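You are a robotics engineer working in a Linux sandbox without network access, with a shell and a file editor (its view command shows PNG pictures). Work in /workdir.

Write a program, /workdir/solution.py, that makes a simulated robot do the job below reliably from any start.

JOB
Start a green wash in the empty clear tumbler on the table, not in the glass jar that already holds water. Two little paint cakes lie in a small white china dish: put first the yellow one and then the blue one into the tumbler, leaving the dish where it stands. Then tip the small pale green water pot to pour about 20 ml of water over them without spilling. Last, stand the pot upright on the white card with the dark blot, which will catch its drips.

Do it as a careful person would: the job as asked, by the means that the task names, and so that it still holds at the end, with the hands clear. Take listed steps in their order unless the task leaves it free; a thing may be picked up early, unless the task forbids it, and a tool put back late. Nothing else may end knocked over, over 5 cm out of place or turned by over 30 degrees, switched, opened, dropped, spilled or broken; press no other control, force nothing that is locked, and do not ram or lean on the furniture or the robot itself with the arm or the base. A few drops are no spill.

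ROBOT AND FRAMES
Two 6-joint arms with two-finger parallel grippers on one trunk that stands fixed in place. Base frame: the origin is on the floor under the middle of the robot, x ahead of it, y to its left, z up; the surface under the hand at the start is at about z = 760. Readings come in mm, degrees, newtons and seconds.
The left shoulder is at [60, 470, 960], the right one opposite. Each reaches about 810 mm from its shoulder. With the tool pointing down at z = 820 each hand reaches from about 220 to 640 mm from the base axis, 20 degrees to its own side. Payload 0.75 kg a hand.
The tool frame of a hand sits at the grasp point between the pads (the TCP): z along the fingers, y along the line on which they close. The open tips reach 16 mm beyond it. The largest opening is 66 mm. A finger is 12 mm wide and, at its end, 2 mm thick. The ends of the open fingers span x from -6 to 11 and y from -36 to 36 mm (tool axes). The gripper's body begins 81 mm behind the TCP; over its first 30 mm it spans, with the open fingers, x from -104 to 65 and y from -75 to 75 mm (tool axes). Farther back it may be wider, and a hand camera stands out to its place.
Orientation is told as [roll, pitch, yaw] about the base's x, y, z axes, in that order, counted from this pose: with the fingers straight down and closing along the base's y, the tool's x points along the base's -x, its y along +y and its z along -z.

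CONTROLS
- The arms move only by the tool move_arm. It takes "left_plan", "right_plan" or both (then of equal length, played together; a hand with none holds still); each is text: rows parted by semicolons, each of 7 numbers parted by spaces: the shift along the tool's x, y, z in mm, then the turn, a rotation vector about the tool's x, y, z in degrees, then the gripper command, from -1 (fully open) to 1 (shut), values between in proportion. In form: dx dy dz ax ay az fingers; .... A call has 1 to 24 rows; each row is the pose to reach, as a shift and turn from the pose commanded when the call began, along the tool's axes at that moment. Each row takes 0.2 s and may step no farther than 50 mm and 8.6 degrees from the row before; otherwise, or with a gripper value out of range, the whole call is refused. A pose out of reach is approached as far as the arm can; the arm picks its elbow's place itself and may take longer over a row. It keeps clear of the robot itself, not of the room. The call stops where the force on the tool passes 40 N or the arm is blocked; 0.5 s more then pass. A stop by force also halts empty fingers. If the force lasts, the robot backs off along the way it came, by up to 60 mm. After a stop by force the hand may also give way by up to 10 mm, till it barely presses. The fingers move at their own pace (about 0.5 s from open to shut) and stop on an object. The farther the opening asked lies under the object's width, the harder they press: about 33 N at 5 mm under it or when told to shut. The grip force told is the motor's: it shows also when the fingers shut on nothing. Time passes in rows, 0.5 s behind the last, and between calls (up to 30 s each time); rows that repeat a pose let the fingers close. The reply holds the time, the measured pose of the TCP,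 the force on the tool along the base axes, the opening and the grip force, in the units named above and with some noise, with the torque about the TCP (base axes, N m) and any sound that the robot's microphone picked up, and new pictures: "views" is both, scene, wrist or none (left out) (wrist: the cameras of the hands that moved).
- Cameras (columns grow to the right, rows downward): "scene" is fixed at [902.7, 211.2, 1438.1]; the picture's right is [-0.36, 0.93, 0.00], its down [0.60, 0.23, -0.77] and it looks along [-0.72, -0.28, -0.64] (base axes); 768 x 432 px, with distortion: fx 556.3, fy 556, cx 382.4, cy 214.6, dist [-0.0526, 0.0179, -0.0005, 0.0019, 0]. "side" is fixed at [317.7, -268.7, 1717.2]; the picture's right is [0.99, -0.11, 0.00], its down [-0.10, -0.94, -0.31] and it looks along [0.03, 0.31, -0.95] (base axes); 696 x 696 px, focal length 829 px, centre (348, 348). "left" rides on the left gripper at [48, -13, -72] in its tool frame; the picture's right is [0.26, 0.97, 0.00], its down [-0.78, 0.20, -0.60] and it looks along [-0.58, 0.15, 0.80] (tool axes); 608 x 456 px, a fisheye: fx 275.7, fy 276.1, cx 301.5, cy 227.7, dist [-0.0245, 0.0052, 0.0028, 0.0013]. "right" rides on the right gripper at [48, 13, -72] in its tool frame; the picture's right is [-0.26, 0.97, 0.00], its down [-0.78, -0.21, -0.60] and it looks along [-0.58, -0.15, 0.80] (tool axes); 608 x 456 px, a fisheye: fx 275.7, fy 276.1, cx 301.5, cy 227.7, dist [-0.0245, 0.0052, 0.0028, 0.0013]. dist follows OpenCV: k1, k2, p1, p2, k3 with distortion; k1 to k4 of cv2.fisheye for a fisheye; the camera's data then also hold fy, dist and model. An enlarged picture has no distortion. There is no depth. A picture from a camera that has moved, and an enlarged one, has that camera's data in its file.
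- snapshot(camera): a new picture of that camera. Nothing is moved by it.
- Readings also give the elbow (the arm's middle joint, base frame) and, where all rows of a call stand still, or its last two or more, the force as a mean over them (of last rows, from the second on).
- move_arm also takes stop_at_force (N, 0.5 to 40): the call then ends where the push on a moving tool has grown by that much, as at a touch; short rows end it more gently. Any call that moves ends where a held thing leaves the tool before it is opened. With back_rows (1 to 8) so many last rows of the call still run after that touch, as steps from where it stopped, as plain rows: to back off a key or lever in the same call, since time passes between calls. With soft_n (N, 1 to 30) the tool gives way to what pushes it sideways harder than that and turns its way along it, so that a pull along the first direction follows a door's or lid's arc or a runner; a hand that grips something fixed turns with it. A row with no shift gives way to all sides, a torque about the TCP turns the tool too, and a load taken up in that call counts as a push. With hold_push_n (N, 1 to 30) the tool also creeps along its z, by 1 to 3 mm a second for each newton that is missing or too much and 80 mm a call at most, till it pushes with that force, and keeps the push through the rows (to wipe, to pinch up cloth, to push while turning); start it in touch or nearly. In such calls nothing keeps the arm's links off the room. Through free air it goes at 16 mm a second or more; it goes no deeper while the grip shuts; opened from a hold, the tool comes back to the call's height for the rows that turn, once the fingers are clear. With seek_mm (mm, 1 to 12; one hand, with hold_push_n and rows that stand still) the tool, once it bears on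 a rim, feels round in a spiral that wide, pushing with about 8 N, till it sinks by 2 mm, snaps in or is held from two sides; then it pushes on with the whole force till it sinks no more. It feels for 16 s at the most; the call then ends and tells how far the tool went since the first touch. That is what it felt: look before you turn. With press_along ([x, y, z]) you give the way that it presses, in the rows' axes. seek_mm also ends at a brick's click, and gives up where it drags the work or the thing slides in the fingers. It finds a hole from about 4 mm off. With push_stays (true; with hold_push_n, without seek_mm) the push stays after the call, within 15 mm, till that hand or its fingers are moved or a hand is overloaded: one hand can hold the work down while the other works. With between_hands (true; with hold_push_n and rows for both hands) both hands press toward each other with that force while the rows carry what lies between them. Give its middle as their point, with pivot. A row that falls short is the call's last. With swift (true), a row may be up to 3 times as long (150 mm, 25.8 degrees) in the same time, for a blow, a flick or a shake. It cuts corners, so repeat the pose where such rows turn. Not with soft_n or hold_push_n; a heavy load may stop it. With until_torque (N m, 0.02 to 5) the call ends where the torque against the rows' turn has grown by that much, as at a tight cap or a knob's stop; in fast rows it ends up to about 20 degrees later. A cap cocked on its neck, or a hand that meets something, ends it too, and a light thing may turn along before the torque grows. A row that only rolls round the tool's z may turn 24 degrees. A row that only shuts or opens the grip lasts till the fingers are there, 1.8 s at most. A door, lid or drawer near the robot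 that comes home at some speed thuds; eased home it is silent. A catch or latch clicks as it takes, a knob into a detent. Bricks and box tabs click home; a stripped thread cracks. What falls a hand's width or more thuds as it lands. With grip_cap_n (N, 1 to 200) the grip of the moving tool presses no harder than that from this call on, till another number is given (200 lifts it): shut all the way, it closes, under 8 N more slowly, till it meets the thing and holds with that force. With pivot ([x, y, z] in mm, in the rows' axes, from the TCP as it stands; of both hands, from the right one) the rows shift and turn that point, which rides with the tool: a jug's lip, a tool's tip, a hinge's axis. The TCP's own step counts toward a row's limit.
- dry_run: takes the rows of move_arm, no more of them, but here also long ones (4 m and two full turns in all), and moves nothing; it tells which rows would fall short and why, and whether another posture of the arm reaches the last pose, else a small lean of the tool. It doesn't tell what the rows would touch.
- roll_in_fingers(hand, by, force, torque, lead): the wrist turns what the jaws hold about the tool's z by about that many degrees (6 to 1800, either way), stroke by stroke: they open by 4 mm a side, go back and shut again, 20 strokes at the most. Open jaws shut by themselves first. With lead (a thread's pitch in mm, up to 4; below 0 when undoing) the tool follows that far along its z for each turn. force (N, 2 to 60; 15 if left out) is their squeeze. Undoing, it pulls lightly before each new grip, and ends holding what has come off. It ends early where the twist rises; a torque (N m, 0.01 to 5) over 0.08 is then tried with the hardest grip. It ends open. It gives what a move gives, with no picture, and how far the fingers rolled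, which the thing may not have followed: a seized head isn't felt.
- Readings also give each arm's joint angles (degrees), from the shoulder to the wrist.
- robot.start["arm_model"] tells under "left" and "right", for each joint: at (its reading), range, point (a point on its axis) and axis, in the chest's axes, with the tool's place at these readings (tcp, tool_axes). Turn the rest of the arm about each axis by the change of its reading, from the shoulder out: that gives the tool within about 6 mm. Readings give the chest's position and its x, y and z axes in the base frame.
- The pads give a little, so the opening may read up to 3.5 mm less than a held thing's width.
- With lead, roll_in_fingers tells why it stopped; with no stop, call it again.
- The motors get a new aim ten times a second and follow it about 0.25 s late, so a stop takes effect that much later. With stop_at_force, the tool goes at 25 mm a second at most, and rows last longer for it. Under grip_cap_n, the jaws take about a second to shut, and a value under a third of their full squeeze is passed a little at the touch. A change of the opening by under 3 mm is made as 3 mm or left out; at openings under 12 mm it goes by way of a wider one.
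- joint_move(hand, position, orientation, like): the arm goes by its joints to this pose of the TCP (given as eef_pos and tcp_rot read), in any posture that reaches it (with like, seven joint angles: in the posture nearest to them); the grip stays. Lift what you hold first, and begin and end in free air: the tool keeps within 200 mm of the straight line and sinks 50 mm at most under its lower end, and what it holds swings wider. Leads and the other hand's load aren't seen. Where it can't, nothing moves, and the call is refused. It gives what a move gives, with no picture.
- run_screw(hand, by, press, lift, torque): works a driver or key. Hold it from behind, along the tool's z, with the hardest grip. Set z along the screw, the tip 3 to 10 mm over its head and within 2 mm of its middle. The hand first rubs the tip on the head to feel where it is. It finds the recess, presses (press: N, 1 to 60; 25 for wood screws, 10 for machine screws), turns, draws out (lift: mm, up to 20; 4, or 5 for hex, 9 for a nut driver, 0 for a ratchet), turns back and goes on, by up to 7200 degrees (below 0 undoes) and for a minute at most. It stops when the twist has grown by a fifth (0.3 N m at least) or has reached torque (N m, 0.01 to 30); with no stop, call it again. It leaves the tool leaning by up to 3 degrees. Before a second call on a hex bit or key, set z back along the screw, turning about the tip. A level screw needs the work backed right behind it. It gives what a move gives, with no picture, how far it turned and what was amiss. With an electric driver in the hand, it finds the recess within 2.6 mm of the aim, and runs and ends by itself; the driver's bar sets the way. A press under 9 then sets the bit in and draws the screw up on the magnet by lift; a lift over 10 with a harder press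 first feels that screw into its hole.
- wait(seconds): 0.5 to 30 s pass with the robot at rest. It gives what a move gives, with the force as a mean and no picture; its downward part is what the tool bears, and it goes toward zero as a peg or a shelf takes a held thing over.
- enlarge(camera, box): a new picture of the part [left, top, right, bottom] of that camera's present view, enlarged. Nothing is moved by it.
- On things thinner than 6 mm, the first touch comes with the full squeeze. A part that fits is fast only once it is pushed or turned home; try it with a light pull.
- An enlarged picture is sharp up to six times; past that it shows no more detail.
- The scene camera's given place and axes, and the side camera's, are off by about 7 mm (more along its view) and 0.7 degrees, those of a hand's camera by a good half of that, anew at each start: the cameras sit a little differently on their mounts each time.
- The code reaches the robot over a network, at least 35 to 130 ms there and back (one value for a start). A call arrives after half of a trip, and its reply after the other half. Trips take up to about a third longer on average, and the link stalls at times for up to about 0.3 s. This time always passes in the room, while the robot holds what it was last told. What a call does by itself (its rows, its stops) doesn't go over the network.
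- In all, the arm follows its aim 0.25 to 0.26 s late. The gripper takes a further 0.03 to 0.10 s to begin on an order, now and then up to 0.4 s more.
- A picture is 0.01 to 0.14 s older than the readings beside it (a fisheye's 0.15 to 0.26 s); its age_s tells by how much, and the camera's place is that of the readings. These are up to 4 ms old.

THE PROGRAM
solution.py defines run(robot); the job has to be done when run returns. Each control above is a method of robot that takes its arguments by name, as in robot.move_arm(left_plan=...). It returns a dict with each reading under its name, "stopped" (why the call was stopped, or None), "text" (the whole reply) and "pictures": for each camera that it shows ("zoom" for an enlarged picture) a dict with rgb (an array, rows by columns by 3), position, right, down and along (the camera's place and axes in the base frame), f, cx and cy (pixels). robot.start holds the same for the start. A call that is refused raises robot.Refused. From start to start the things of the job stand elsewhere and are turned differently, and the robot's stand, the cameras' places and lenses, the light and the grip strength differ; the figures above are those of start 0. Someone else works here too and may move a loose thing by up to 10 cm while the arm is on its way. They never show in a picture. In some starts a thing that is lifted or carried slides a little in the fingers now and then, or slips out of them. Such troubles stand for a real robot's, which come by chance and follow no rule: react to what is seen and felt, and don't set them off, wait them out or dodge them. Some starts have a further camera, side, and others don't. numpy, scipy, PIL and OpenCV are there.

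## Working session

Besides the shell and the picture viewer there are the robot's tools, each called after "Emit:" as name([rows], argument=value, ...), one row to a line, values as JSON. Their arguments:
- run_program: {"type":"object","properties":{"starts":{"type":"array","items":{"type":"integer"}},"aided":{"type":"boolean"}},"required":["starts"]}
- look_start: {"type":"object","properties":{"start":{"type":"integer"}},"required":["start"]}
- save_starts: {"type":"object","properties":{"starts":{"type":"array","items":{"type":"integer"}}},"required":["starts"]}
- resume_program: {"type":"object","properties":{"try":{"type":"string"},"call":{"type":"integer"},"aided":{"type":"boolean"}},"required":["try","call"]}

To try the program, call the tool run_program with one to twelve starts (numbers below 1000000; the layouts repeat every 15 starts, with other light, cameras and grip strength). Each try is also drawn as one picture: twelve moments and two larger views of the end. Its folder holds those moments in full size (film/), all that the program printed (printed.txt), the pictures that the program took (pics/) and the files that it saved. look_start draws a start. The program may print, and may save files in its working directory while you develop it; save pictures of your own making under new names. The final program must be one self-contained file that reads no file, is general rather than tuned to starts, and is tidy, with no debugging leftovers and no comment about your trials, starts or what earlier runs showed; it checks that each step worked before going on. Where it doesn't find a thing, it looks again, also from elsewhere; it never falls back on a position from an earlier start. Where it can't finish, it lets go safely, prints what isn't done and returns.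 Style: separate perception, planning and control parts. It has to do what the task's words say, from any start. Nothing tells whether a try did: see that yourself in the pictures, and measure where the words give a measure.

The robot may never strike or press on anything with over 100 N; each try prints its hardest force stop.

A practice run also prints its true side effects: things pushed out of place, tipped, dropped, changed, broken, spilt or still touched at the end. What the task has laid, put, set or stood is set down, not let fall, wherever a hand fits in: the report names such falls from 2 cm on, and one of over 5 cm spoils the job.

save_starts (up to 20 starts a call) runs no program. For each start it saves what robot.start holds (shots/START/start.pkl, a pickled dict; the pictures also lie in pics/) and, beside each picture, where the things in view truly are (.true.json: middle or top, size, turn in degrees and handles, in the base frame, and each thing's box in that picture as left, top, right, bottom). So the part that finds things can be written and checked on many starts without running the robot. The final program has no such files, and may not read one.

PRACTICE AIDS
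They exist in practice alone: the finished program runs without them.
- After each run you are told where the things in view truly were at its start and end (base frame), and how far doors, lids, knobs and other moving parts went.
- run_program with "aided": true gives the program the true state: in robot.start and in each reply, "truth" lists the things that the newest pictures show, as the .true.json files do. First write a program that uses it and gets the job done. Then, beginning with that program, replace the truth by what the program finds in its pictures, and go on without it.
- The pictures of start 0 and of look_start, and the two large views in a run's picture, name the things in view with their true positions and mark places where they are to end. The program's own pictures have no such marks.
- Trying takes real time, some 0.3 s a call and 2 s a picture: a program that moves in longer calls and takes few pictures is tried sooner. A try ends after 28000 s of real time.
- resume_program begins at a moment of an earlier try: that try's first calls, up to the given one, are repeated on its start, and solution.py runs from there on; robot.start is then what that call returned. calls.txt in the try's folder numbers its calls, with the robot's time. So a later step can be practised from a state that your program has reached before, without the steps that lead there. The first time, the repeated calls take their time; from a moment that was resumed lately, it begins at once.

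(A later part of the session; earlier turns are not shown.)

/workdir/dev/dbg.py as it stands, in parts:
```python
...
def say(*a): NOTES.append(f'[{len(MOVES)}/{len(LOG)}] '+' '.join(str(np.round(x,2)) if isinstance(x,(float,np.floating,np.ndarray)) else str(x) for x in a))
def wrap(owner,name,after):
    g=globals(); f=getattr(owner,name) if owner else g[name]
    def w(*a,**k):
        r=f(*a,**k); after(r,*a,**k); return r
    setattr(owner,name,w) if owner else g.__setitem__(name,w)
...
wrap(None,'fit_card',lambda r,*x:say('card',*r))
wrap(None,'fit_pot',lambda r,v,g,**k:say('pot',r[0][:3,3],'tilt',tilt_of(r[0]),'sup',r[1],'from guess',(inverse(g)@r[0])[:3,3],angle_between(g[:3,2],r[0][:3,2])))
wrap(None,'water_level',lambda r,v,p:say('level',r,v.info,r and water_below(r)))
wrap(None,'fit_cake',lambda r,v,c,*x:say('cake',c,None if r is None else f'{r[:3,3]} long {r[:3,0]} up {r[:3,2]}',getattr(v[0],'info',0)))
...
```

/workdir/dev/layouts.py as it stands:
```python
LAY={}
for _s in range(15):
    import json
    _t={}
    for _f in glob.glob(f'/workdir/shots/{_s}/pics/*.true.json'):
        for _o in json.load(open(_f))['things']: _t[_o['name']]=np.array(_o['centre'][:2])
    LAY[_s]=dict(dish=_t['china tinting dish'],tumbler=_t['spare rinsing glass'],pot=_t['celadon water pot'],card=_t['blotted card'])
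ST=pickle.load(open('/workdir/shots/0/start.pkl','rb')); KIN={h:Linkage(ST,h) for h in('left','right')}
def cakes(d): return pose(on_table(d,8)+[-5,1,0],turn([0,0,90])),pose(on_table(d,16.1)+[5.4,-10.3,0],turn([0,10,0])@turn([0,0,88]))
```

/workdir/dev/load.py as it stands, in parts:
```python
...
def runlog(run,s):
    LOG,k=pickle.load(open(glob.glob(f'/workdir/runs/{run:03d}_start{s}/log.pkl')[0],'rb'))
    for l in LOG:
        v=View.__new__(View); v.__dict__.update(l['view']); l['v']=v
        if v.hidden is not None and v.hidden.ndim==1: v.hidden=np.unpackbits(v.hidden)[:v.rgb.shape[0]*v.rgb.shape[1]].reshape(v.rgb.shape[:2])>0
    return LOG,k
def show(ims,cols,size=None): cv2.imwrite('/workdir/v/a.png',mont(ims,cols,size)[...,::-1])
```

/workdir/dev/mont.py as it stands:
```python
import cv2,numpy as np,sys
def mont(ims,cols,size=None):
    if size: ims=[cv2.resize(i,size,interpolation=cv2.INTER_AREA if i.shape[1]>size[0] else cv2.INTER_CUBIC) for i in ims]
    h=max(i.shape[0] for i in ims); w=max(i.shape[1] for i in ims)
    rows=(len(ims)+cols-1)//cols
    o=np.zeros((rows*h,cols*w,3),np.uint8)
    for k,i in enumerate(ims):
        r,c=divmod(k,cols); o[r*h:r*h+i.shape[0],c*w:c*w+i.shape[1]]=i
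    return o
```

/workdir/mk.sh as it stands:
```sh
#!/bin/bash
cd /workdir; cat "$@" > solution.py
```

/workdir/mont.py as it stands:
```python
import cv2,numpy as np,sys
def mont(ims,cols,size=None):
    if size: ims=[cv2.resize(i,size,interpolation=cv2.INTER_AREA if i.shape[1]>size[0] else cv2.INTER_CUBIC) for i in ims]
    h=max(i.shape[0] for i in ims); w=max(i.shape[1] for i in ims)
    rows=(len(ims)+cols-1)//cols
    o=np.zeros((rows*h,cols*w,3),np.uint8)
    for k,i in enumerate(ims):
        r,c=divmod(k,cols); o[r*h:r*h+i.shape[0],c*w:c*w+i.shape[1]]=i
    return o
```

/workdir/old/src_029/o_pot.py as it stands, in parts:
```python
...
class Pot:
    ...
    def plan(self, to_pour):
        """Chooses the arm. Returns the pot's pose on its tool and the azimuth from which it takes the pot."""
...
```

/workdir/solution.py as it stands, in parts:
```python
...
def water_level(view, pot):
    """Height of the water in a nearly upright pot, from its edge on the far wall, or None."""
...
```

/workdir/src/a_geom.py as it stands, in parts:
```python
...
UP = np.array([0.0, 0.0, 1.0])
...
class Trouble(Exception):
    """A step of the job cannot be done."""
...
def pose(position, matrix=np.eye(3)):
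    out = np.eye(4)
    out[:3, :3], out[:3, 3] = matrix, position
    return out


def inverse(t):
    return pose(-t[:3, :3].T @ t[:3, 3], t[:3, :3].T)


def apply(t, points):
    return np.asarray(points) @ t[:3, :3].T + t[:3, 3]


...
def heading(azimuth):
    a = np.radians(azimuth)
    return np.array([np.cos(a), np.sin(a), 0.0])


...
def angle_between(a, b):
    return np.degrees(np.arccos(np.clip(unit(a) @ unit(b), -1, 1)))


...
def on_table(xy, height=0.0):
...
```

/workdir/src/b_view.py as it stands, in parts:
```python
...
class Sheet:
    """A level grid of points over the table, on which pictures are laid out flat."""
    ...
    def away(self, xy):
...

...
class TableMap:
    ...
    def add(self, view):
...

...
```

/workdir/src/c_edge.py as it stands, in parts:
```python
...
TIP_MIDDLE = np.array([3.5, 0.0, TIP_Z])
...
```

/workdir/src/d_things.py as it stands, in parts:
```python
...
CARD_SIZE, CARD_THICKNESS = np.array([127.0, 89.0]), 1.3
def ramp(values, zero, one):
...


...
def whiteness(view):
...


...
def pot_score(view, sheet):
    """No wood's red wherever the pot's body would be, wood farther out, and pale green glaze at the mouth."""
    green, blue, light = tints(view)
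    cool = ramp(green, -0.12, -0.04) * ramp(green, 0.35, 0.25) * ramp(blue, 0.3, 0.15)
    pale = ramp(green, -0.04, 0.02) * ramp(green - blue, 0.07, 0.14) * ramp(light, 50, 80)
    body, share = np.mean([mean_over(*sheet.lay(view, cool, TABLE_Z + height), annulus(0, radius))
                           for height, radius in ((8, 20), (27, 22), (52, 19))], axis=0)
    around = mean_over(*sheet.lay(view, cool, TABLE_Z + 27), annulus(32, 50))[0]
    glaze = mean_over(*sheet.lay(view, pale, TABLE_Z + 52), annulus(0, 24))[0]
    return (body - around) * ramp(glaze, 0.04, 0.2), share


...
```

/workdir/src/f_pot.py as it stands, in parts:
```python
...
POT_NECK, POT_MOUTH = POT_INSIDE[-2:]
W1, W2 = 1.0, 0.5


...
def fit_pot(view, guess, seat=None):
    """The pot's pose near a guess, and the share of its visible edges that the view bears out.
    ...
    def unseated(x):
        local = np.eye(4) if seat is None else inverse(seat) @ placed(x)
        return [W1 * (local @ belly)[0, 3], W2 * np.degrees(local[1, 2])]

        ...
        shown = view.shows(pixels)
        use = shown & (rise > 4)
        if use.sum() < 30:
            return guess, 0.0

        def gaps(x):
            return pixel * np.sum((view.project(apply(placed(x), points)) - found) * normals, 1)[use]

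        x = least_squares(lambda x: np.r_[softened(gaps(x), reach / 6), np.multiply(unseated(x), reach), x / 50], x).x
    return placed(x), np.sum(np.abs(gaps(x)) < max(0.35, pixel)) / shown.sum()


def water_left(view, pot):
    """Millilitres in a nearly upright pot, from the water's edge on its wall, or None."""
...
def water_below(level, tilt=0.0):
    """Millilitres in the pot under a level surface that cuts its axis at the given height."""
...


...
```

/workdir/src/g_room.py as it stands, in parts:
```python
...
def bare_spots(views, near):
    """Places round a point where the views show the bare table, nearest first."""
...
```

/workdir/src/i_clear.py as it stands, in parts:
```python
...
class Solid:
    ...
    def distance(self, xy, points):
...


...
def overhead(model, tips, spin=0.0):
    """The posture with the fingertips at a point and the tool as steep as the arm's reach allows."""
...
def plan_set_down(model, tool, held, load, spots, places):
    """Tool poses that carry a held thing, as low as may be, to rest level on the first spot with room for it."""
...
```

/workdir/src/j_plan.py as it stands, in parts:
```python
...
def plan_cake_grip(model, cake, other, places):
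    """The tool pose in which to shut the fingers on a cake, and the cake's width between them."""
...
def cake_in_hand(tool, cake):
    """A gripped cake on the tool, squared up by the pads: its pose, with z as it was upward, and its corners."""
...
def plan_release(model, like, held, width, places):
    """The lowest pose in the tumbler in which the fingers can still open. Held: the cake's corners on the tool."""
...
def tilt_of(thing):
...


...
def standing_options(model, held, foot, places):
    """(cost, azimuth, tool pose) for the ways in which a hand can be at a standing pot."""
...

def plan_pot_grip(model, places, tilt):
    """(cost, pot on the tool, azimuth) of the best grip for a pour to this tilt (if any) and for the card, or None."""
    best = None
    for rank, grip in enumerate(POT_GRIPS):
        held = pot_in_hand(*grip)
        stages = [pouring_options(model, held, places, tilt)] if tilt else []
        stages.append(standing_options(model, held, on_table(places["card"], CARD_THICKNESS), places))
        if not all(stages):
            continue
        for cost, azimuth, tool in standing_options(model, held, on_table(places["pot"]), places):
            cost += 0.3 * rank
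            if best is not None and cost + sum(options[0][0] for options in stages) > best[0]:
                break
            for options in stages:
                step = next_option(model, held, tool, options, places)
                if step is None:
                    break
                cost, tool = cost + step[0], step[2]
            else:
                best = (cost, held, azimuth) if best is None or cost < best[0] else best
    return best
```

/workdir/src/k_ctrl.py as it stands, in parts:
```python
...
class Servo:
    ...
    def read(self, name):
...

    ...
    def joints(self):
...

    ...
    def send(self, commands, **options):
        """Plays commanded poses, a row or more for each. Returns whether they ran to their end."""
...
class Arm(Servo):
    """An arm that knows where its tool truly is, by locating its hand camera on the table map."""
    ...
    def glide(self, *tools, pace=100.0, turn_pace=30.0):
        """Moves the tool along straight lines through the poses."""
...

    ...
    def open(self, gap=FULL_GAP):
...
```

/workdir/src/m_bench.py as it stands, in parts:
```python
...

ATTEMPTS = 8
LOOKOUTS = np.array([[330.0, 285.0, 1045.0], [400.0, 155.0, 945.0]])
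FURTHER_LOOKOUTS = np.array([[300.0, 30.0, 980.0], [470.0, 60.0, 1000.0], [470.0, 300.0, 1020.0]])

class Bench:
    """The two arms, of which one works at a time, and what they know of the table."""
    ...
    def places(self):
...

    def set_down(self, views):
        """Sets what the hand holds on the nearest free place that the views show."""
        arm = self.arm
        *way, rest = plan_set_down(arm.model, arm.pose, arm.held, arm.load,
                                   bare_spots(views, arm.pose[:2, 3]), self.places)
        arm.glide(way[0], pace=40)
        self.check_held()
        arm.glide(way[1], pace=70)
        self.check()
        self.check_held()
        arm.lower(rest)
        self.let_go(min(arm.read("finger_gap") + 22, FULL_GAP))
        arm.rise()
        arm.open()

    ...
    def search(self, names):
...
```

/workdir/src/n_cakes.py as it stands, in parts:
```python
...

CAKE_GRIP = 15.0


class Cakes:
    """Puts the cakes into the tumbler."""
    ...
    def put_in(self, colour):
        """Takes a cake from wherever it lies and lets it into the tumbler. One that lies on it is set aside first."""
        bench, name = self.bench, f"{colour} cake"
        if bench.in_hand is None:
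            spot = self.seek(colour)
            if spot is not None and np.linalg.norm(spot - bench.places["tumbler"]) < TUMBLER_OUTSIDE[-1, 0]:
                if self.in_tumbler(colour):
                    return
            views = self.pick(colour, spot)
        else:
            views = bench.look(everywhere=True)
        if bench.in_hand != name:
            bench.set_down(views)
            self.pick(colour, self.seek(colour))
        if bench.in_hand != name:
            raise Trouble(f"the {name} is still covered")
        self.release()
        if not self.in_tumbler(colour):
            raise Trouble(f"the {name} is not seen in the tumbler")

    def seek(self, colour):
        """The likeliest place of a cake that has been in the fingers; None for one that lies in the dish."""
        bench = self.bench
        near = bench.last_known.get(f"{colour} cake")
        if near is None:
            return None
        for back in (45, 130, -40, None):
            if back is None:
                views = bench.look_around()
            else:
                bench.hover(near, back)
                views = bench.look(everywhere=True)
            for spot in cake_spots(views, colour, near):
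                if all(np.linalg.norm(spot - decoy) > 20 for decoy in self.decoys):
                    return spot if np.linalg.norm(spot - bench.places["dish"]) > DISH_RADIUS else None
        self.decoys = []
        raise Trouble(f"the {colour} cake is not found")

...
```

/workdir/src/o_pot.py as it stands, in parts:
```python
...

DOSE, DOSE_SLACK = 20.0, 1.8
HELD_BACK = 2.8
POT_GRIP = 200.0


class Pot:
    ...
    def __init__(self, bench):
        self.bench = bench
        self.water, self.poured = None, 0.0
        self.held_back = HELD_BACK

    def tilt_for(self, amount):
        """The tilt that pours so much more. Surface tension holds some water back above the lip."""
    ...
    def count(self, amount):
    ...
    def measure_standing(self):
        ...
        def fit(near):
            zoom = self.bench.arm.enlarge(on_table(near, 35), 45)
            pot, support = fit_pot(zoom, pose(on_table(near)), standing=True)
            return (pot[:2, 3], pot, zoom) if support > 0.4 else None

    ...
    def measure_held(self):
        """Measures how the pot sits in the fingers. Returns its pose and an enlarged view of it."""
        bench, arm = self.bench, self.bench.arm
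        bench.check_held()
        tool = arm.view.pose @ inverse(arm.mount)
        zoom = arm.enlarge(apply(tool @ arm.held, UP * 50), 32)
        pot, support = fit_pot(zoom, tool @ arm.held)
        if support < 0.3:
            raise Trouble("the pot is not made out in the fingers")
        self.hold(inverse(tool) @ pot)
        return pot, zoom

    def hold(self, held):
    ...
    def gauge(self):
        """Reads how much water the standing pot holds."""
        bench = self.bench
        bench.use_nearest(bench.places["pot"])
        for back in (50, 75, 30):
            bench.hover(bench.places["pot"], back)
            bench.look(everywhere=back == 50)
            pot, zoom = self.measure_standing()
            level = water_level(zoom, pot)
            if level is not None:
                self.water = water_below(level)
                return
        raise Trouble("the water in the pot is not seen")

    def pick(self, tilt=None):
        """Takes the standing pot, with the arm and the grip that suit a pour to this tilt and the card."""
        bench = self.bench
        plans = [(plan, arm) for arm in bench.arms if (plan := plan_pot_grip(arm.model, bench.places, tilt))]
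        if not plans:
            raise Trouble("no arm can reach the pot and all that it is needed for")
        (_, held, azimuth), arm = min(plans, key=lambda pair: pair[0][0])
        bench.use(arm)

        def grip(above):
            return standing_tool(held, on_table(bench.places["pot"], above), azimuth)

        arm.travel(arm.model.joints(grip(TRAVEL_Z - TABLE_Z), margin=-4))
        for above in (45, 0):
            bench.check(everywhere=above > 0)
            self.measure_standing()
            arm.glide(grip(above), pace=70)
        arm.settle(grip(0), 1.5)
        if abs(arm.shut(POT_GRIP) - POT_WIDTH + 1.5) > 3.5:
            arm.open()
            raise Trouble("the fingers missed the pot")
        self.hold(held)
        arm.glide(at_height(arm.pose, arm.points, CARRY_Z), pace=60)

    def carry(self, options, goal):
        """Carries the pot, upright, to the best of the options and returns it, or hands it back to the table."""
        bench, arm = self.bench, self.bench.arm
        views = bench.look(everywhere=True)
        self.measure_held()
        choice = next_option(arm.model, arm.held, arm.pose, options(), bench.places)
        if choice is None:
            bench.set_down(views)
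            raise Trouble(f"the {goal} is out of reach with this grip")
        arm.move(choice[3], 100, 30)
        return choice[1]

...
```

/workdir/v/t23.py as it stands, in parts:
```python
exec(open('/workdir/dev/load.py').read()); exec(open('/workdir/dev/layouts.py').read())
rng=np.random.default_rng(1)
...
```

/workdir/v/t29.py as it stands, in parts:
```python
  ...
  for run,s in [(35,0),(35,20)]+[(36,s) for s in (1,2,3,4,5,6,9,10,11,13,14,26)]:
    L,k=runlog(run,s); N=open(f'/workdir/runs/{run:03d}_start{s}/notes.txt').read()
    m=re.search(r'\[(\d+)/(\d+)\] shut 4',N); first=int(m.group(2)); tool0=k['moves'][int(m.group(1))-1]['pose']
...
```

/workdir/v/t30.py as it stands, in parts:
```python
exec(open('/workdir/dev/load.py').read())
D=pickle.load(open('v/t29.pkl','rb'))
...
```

```bash
cd /workdir && python3 - <<'E'
s=open('src/f_pot.py').read()
s=s.replace("\nW1, W2 = 1.0, 0.5","").replace("return [W1 * (local @ belly)[0, 3], W2 * np.degrees(local[1, 2])]","return np.array([0.4 * (local @ belly)[0, 3], 0.5 * np.degrees(local[1, 2])])").replace("np.multiply(unseated(x), reach)","reach * unseated(x)")
open('src/f_pot.py','w').write(s)
s=open('src/d_things.py').read()
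s=s.replace('''"""No wood's red wherever the pot's body would be, wood farther out, and pale green glaze at the mouth."""''','''"""Neither wood nor paper wherever the pot's body would be but round it, and pale green glaze at the mouth."""''')
s=s.replace('''ramp(green, 0.35, 0.25) * ramp(blue, 0.3, 0.15)
    pale''','''ramp(green, 0.35, 0.25) * ramp(blue, 0.3, 0.15) * (1 - whiteness(view))
    pale''')
open('src/d_things.py','w').write(s)
E
cat > v/t31.py <<'E'
exec(open('/workdir/dev/load.py').read())
exec(open('/workdir/dev/layouts.py').read())
import re
for run,s in [(35,0),(35,20)]+[(36,s) for s in (1,2,3,4,5,6,9,10,11,13,14,26)]:
    L,k=runlog(run,s); N=open(f'/workdir/runs/{run:03d}_start{s}/notes.txt').read()
    a=int(re.search(r'\[\d+/(\d+)\] ===== pour',N).group(1)); b=int(re.findall(r'\[\d+/(\d+)\] glide',N[:N.index('TROUBLE the pot')] if s==14 else N)[-1])
    out=[]
    for i,P in [(a+j,LAY[s%15]['pot']) for j in range(3)]+[(b+j,LAY[s%15]['card']) for j in range(3)]:
        sheet=Sheet(P-180,P+180); away=sheet.away(P); val,sh=pot_score(L[i]['v'],sheet); w=val*ramp(sh,.5,.9)
        out.append('%s %.2f/%.2f'%(L[i]['tag'][0],(w*(away<9)).max(),(w*(away>22)).max()))
    print(run,s,*out[:3],'| card:',*out[3:])
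E
python3 v/t31.py
```

```text
35 0 l 0.89/0.49 f 0.71/0.49 f 0.00/0.00 | card: l 0.75/0.47 f 0.66/0.60 f 0.00/0.00
35 20 l 0.90/0.57 f 0.74/0.48 f 0.39/0.20 | card: l 0.81/0.48 f 0.66/0.58 f 0.82/0.52
36 1 l 0.87/0.59 f 0.95/0.30 f 0.70/0.19 | card: l 0.79/0.45 f 0.82/0.51 f 0.00/0.00
36 2 l 0.89/0.58 f 0.92/0.54 f 0.37/0.18 | card: l 0.80/0.41 f 0.69/0.61 f 0.32/0.03
36 3 l 0.88/0.52 f 0.74/0.48 f 0.73/0.29 | card: l 0.74/0.56 f 0.70/0.56 f -0.00/-0.00
36 4 l 0.87/0.53 f 0.91/0.30 f 0.93/0.56 | card: l 0.65/0.50 f 0.72/0.54 f 0.09/0.02
36 5 l 0.91/0.65 f 0.70/0.57 f 0.88/0.58 | card: l 0.78/0.56 f 0.54/0.73 f 0.76/0.39
36 6 l 0.87/0.54 f 0.94/0.47 f 0.00/0.00 | card: l 0.75/0.43 f 0.71/0.62 f 0.17/0.07
36 9 l 0.89/0.57 f 0.82/0.54 f -0.00/-0.00 | card: l 0.78/0.43 f 0.67/0.47 f 0.49/0.22
36 10 l 0.87/0.53 f 0.92/0.40 f 0.95/0.55 | card: l 0.75/0.47 f 0.70/0.64 f 0.82/0.53
36 11 l 0.88/0.55 f 0.83/0.45 f 0.96/0.44 | card: l 0.74/0.50 f 0.67/0.68 f 0.85/0.51
36 13 l 0.87/0.60 f 0.87/0.47 f -0.00/-0.00 | card: l 0.70/0.53 f 0.61/0.54 f 0.83/0.43
36 14 l 0.86/0.50 f 0.84/0.58 f 0.64/0.29 | card: l 0.68/0.47 f 0.51/0.52 f -0.00/-0.00
36 26 l 0.87/0.62 f 0.69/0.35 f 0.92/0.39 | card: l 0.74/0.49 f 0.81/0.46 f 0.80/0.46
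```

```bash
cd /workdir && python3 - <<'E'
import re
r=[]
for l in open('v/t23.txt'):
    m=re.search(r'near=(.) (.*) pot',l)
    if m:
        f=re.search(m.group(1)+r'(\d+)',m.group(2)); r.append((int(f.group(1)) if f else 999,l.strip()))
r.sort(reverse=True)
for x in r[:6]: print(x[1][:110])
print([x[0] for x in r][::6])
E
python3 - <<'E'
s=open('/workdir/src/o_pot.py').read()
def rep(a,b):
    global s
    assert s.count(a)==1,a
    s=s.replace(a,b)
rep("DOSE, DOSE_SLACK = 20.0, 1.8\nHELD_BACK = 2.8","DOSE, DOSE_SLACK = 20.0, 2.2\nHELD_BACK = 4.4")
rep("""        self.held_back = HELD_BACK
""","""        self.held_back = HELD_BACK
        self.seat = None
""")
rep("pose(on_table(near)), standing=True)","pose(on_table(near)))")
rep("fit_pot(zoom, tool @ arm.held)","fit_pot(zoom, tool @ arm.held, tool @ self.seat)")
rep("""            level = water_level(zoom, pot)
            if level is not None:
                self.water = water_below(level)
                return
""","""            water = water_left(zoom, pot)
            if water is not None:
                self.water = water
                return
""")
rep('''        """Takes the standing pot, with the arm and the grip that suit a pour to this tilt and the card."""
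        bench = self.bench
        plans = [(plan, arm) for arm in bench.arms if (plan := plan_pot_grip(arm.model, bench.places, tilt))]
        if not plans:
            raise Trouble("no arm can reach the pot and all that it is needed for")
''','''        """Takes the standing pot, with the arm and the grip that serve for most of what is left to do.

        That is a pour to this tilt, if any, and then standing it on the card.
        """
        bench = self.bench
        for uses in ((tilt, True), (tilt, False), (None, False)):
            plans = [(plan, arm) for arm in bench.arms if (plan := plan_pot_grip(arm.model, bench.places, *uses))]
            if plans:
                break
        else:
            raise Trouble("the pot is out of reach")
''')
rep("""        self.hold(held)
        arm.glide(at""","""        self.seat = inverse(arm.pose) @ grip(0) @ held
        self.hold(self.seat)
        arm.glide(at""")
rep('''returns it, or hands it back to the table."""''','''returns it.

        If there is none, the pot is set down where either arm can take it anew.
        """''')
rep("""            bench.set_down(views)
            raise Trouble(f"the {goal}""","""            bench.set_down(views, near=BETWEEN_ARMS)
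            raise Trouble(f"the {goal}""")
rep("POT_GRIP = 200.0\n","POT_GRIP = 200.0\nBETWEEN_ARMS = np.array([390.0, 0.0])\n")
rep("""        level = water_level(zoom, pot)
        if level is not None:
            short = water_below(level, tilt_of(pot)) - self.water
""","""        water = water_left(zoom, pot)
        if water is not None:
            short = water - self.water
""")
open('/workdir/src/o_pot.py','w').write(s)
s=open('/workdir/src/m_bench.py').read()
rep('''    def set_down(self, views):
        """Sets what the hand holds on the nearest free place that the views show."""
        arm = self.arm
        *way, rest = plan_set_down(arm.model, arm.pose, arm.held, arm.load,
                                   bare_spots(views, arm.pose[:2, 3]), self.places)
''','''    def set_down(self, views, near=None):
        """Sets what the hand holds on the free place that the views show nearest to a point, or to the hand."""
        arm = self.arm
        spots = bare_spots(views, arm.pose[:2, 3] if near is None else near)
        *way, rest = plan_set_down(arm.model, arm.pose, arm.held, arm.load, spots, self.places)
''')
open('/workdir/src/m_bench.py','w').write(s)
s=open('/workdir/src/j_plan.py').read()
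rep('''def plan_pot_grip(model, places, tilt):
    """(cost, pot on the tool, azimuth) of the best grip for a pour to this tilt (if any) and for the card, or None."""''','''def plan_pot_grip(model, places, tilt, to_card):
    """(cost, pot on the tool, azimuth) of the best grip for a pour to this tilt and the card, as asked, or None."""''')
rep('''        stages.append(standing_options(model, held, on_table(places["card"], CARD_THICKNESS), places))
''','''        if to_card:
            stages.append(standing_options(model, held, on_table(places["card"], CARD_THICKNESS), places))
''')
open('/workdir/src/j_plan.py','w').write(s)
s=open('/workdir/dev/dbg.py').read()
rep("wrap(None,'water_level',lambda r,v,p:say('level',r,v.info,r and water_below(r)))","wrap(None,'water_left',lambda r,v,p:say('level',r,getattr(v,'info',0)))")
rep("lambda r,v,g,**k:say('pot'","lambda r,v,g,*k:say('pot'")
open('/workdir/dev/dbg.py','w').write(s)
E
```

```text
0 tumbler [548. -43.] cake near=l l51 (r fingers)  pot r
4 tumbler [583.   1.] cake near=l l50 (r fingers)  pot lr
11 tumbler [537. -30.] cake near=l l49 (r fingers)  pot r
0 tumbler [516. -58.] cake near=l l49 (r fingers)  pot r
4 tumbler [603.  93.] cake near=l l45 (r fingers)  pot l
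7 tumbler [522. -16.] cake near=l l43 (r fingers)  pot r
[51, 43, 42, 42, 42, 42, 42, 42, 42, 42, 42, 42, 42, 42, 42, 42, 40, 40, 40, 40, 39]
```

```bash
cd /workdir && cat > v/t32.py <<'E'
exec(open('/workdir/dev/load.py').read()); exec(open('/workdir/dev/layouts.py').read())
P=dict(LAY[0]); M=KIN['left']; y,b=cakes(P['dish']); g,w=plan_cake_grip(M,y,None,P); held,load=cake_in_hand(g,y)
P['pot']=np.array([300,-300.])
for d in (660,700,720,740,760,780):
    P['tumbler']=M.shoulder[:2]+heading(-48)[:2]*d
    try: t=plan_release(M,M.joints(g),load,w,P); print(d,P['tumbler'].round(),'fall',apply(t,load)[:,2].min().round()-771,'slant',angle_between(t[:3,2],-UP).round())
    except Trouble as e: print(d,e)
    try: overhead(M,on_table(P['tumbler'],120)); print('   hover ok')
    except Trouble as e: print('  ',e)
E
python3 v/t32.py
```

```text
660 [502. -20.] fall 42.0 slant 27.0
   hover ok
700 [528. -50.] fall 49.0 slant 39.0
   hover ok
720 [542. -65.] fall 55.0 slant 48.0
   hover ok
740 [555. -80.] fall 75.0 slant 51.0
   hover ok
760 the tumbler is out of reach
   a place to look from is out of reach
780 the tumbler is out of reach
   a place to look from is out of reach
```

```bash
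cd /workdir && python3 - <<'E'
def rep(a,b):
    global s
    assert s.count(a)==1,a
    s=s.replace(a,b)
s=open('/workdir/src/o_pot.py').read()
rep("BETWEEN_ARMS = np.array([390.0, 0.0])\n","")
open('/workdir/src/o_pot.py','w').write(s)
s=open('/workdir/src/m_bench.py').read()
rep("ATTEMPTS = 8\n","ATTEMPTS = 8\nBETWEEN_ARMS = np.array([390.0, 0.0])\n")
open('/workdir/src/m_bench.py','w').write(s)
s=open('/workdir/src/n_cakes.py').read()
rep("CAKE_GRIP = 15.0\n","CAKE_GRIP = 15.0\nDEEP_REACH = 690.0\n")
rep('''        """Takes a cake from wherever it lies and lets it into the tumbler. One that lies on it is set aside first."""
''','''        """Takes a cake from wherever it lies and lets it into the tumbler.

        A cake that lies on it is set aside first. If only the other arm reaches deep into
        the tumbler, the cake is passed to it by way of the table.
        """
''')
rep('''            bench.set_down(views)
            self.pick(colour, self.seek(colour))
        if bench.in_hand != name:
            raise Trouble(f"the {name} is still covered")
''','''            bench.set_down(views)
            views = self.pick(colour, self.seek(colour))
        if bench.in_hand == name and self.for_other_arm():
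            bench.set_down(views, near=BETWEEN_ARMS)
            self.pick(colour, self.seek(colour))
        if bench.in_hand != name:
            raise Trouble(f"the {name} is still covered")
''')
rep('''    def seek(self, colour):''','''    def for_other_arm(self):
        reaches = {arm: arm.linkage.distance(self.bench.places["tumbler"]) for arm in self.bench.arms}
        return reaches[self.bench.arm] > max(DEEP_REACH, min(reaches.values()) + 20)

    def seek(self, colour):''')
open('/workdir/src/n_cakes.py','w').write(s)
E
cat > dev/inj.py <<'E'


# ---- fault injection for testing the recovery paths (dev only)
LAYS={0:(483,-3),1:(419,74),2:(338,45),3:(286,230),4:(539,85),5:(493,3),6:(451,80),7:(484,50),8:(370,-6),9:(400,-14),10:(407,10),11:(487,-1),12:(354,78),13:(470,67),14:(337,39)}
POTS={0:(471,-132),1:(530,-172),2:(440,-54),3:(438,167),4:(511,-57),5:(488,-94),6:(492,-29),7:(489,-167),8:(475,-142),9:(479,-122),10:(536,-143),11:(542,-132),12:(461,-47),13:(487,-86),14:(418,-74)}
INJ=dict(lay=None,done=set())
_run2=run
def run(robot):
    robot.start['pictures'].pop('side',None); _run2(robot)
_survey=Bench.survey
def survey(self):
    _survey(self); P=self.places
    INJ['lay']=min(LAYS,key=lambda k:np.linalg.norm(P['tumbler']-LAYS[k])+np.linalg.norm(P['pot']-POTS[k])); say('LAYOUT',INJ['lay'],list(self.room.cameras))
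    INJ['bench']=self
Bench.survey=survey
def drop(arm):
    say('INJECT drop at',apply(arm.pose,TIP_MIDDLE)); arm.gap=arm.read('finger_gap')+8; arm.send([arm.command]*3); arm.gap=0.0; arm.send([arm.command]*6)
_move=Arm.move
def move(self,path,pace,turn_pace):
    b=INJ.get('bench'); plan=DROPS.get(INJ['lay'])
    if b and plan and path is not None and b.in_hand==plan[0] and 'drop' not in INJ['done']:
        INJ['n']=INJ.get('n',0)+1
        if INJ['n']==plan[1]:
            INJ['done'].add('drop'); k=max(2,int(len(path)*plan[2])); _move(self,path[:k],pace,turn_pace); drop(self); path=path[min(k,len(path)-1):]
    _move(self,path,pace,turn_pace)
Arm.move=move
# layout: (thing, which move while held, how far along it)
DROPS={1:('yellow cake',3,0.4),2:('blue cake',1,1.0),6:('yellow cake',2,0.5),7:('blue cake',3,0.5),12:('yellow cake',4,0.9),13:('pot',2,0.5),10:('yellow cake',3,0.8)}
_foa=Cakes.for_other_arm
Cakes.for_other_arm=lambda self:(self.bench.arm.side=='left') if INJ['lay'] in(9,) else _foa(self)
_po=pouring_options
def pouring_options(model,*a): return [] if INJ['lay']==11 and model.shoulder[1]<0 else _po(model,*a)
_so=standing_options
def standing_options(model,held,foot,places):
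    return [] if INJ['lay']==4 and model.shoulder[1]>0 and np.linalg.norm(foot[:2]-places['card'])<3 else _so(model,held,foot,places)
E
./mk.sh src/*.py dev/dbg.py dev/inj.py; python3 -c "import solution"
cat > v/n.sh <<'E'
#!/bin/bash
# brief notes of a run: v/n.sh RUN [start]
for d in /workdir/runs/$1_start${2:-*}; do echo "$(basename $d) $(grep -E "level|POURED|TROUBLE|MOVED|STOP|SOUND|NOT LOC|INJECT" $d/notes.txt | sed 's/np.float..//g; s/ (array.*//; s/ wanted.*//' | cut -c1-80 | head -${3:-16} | tr '\n' ';')"; done
E
```

```text
(no output)
```

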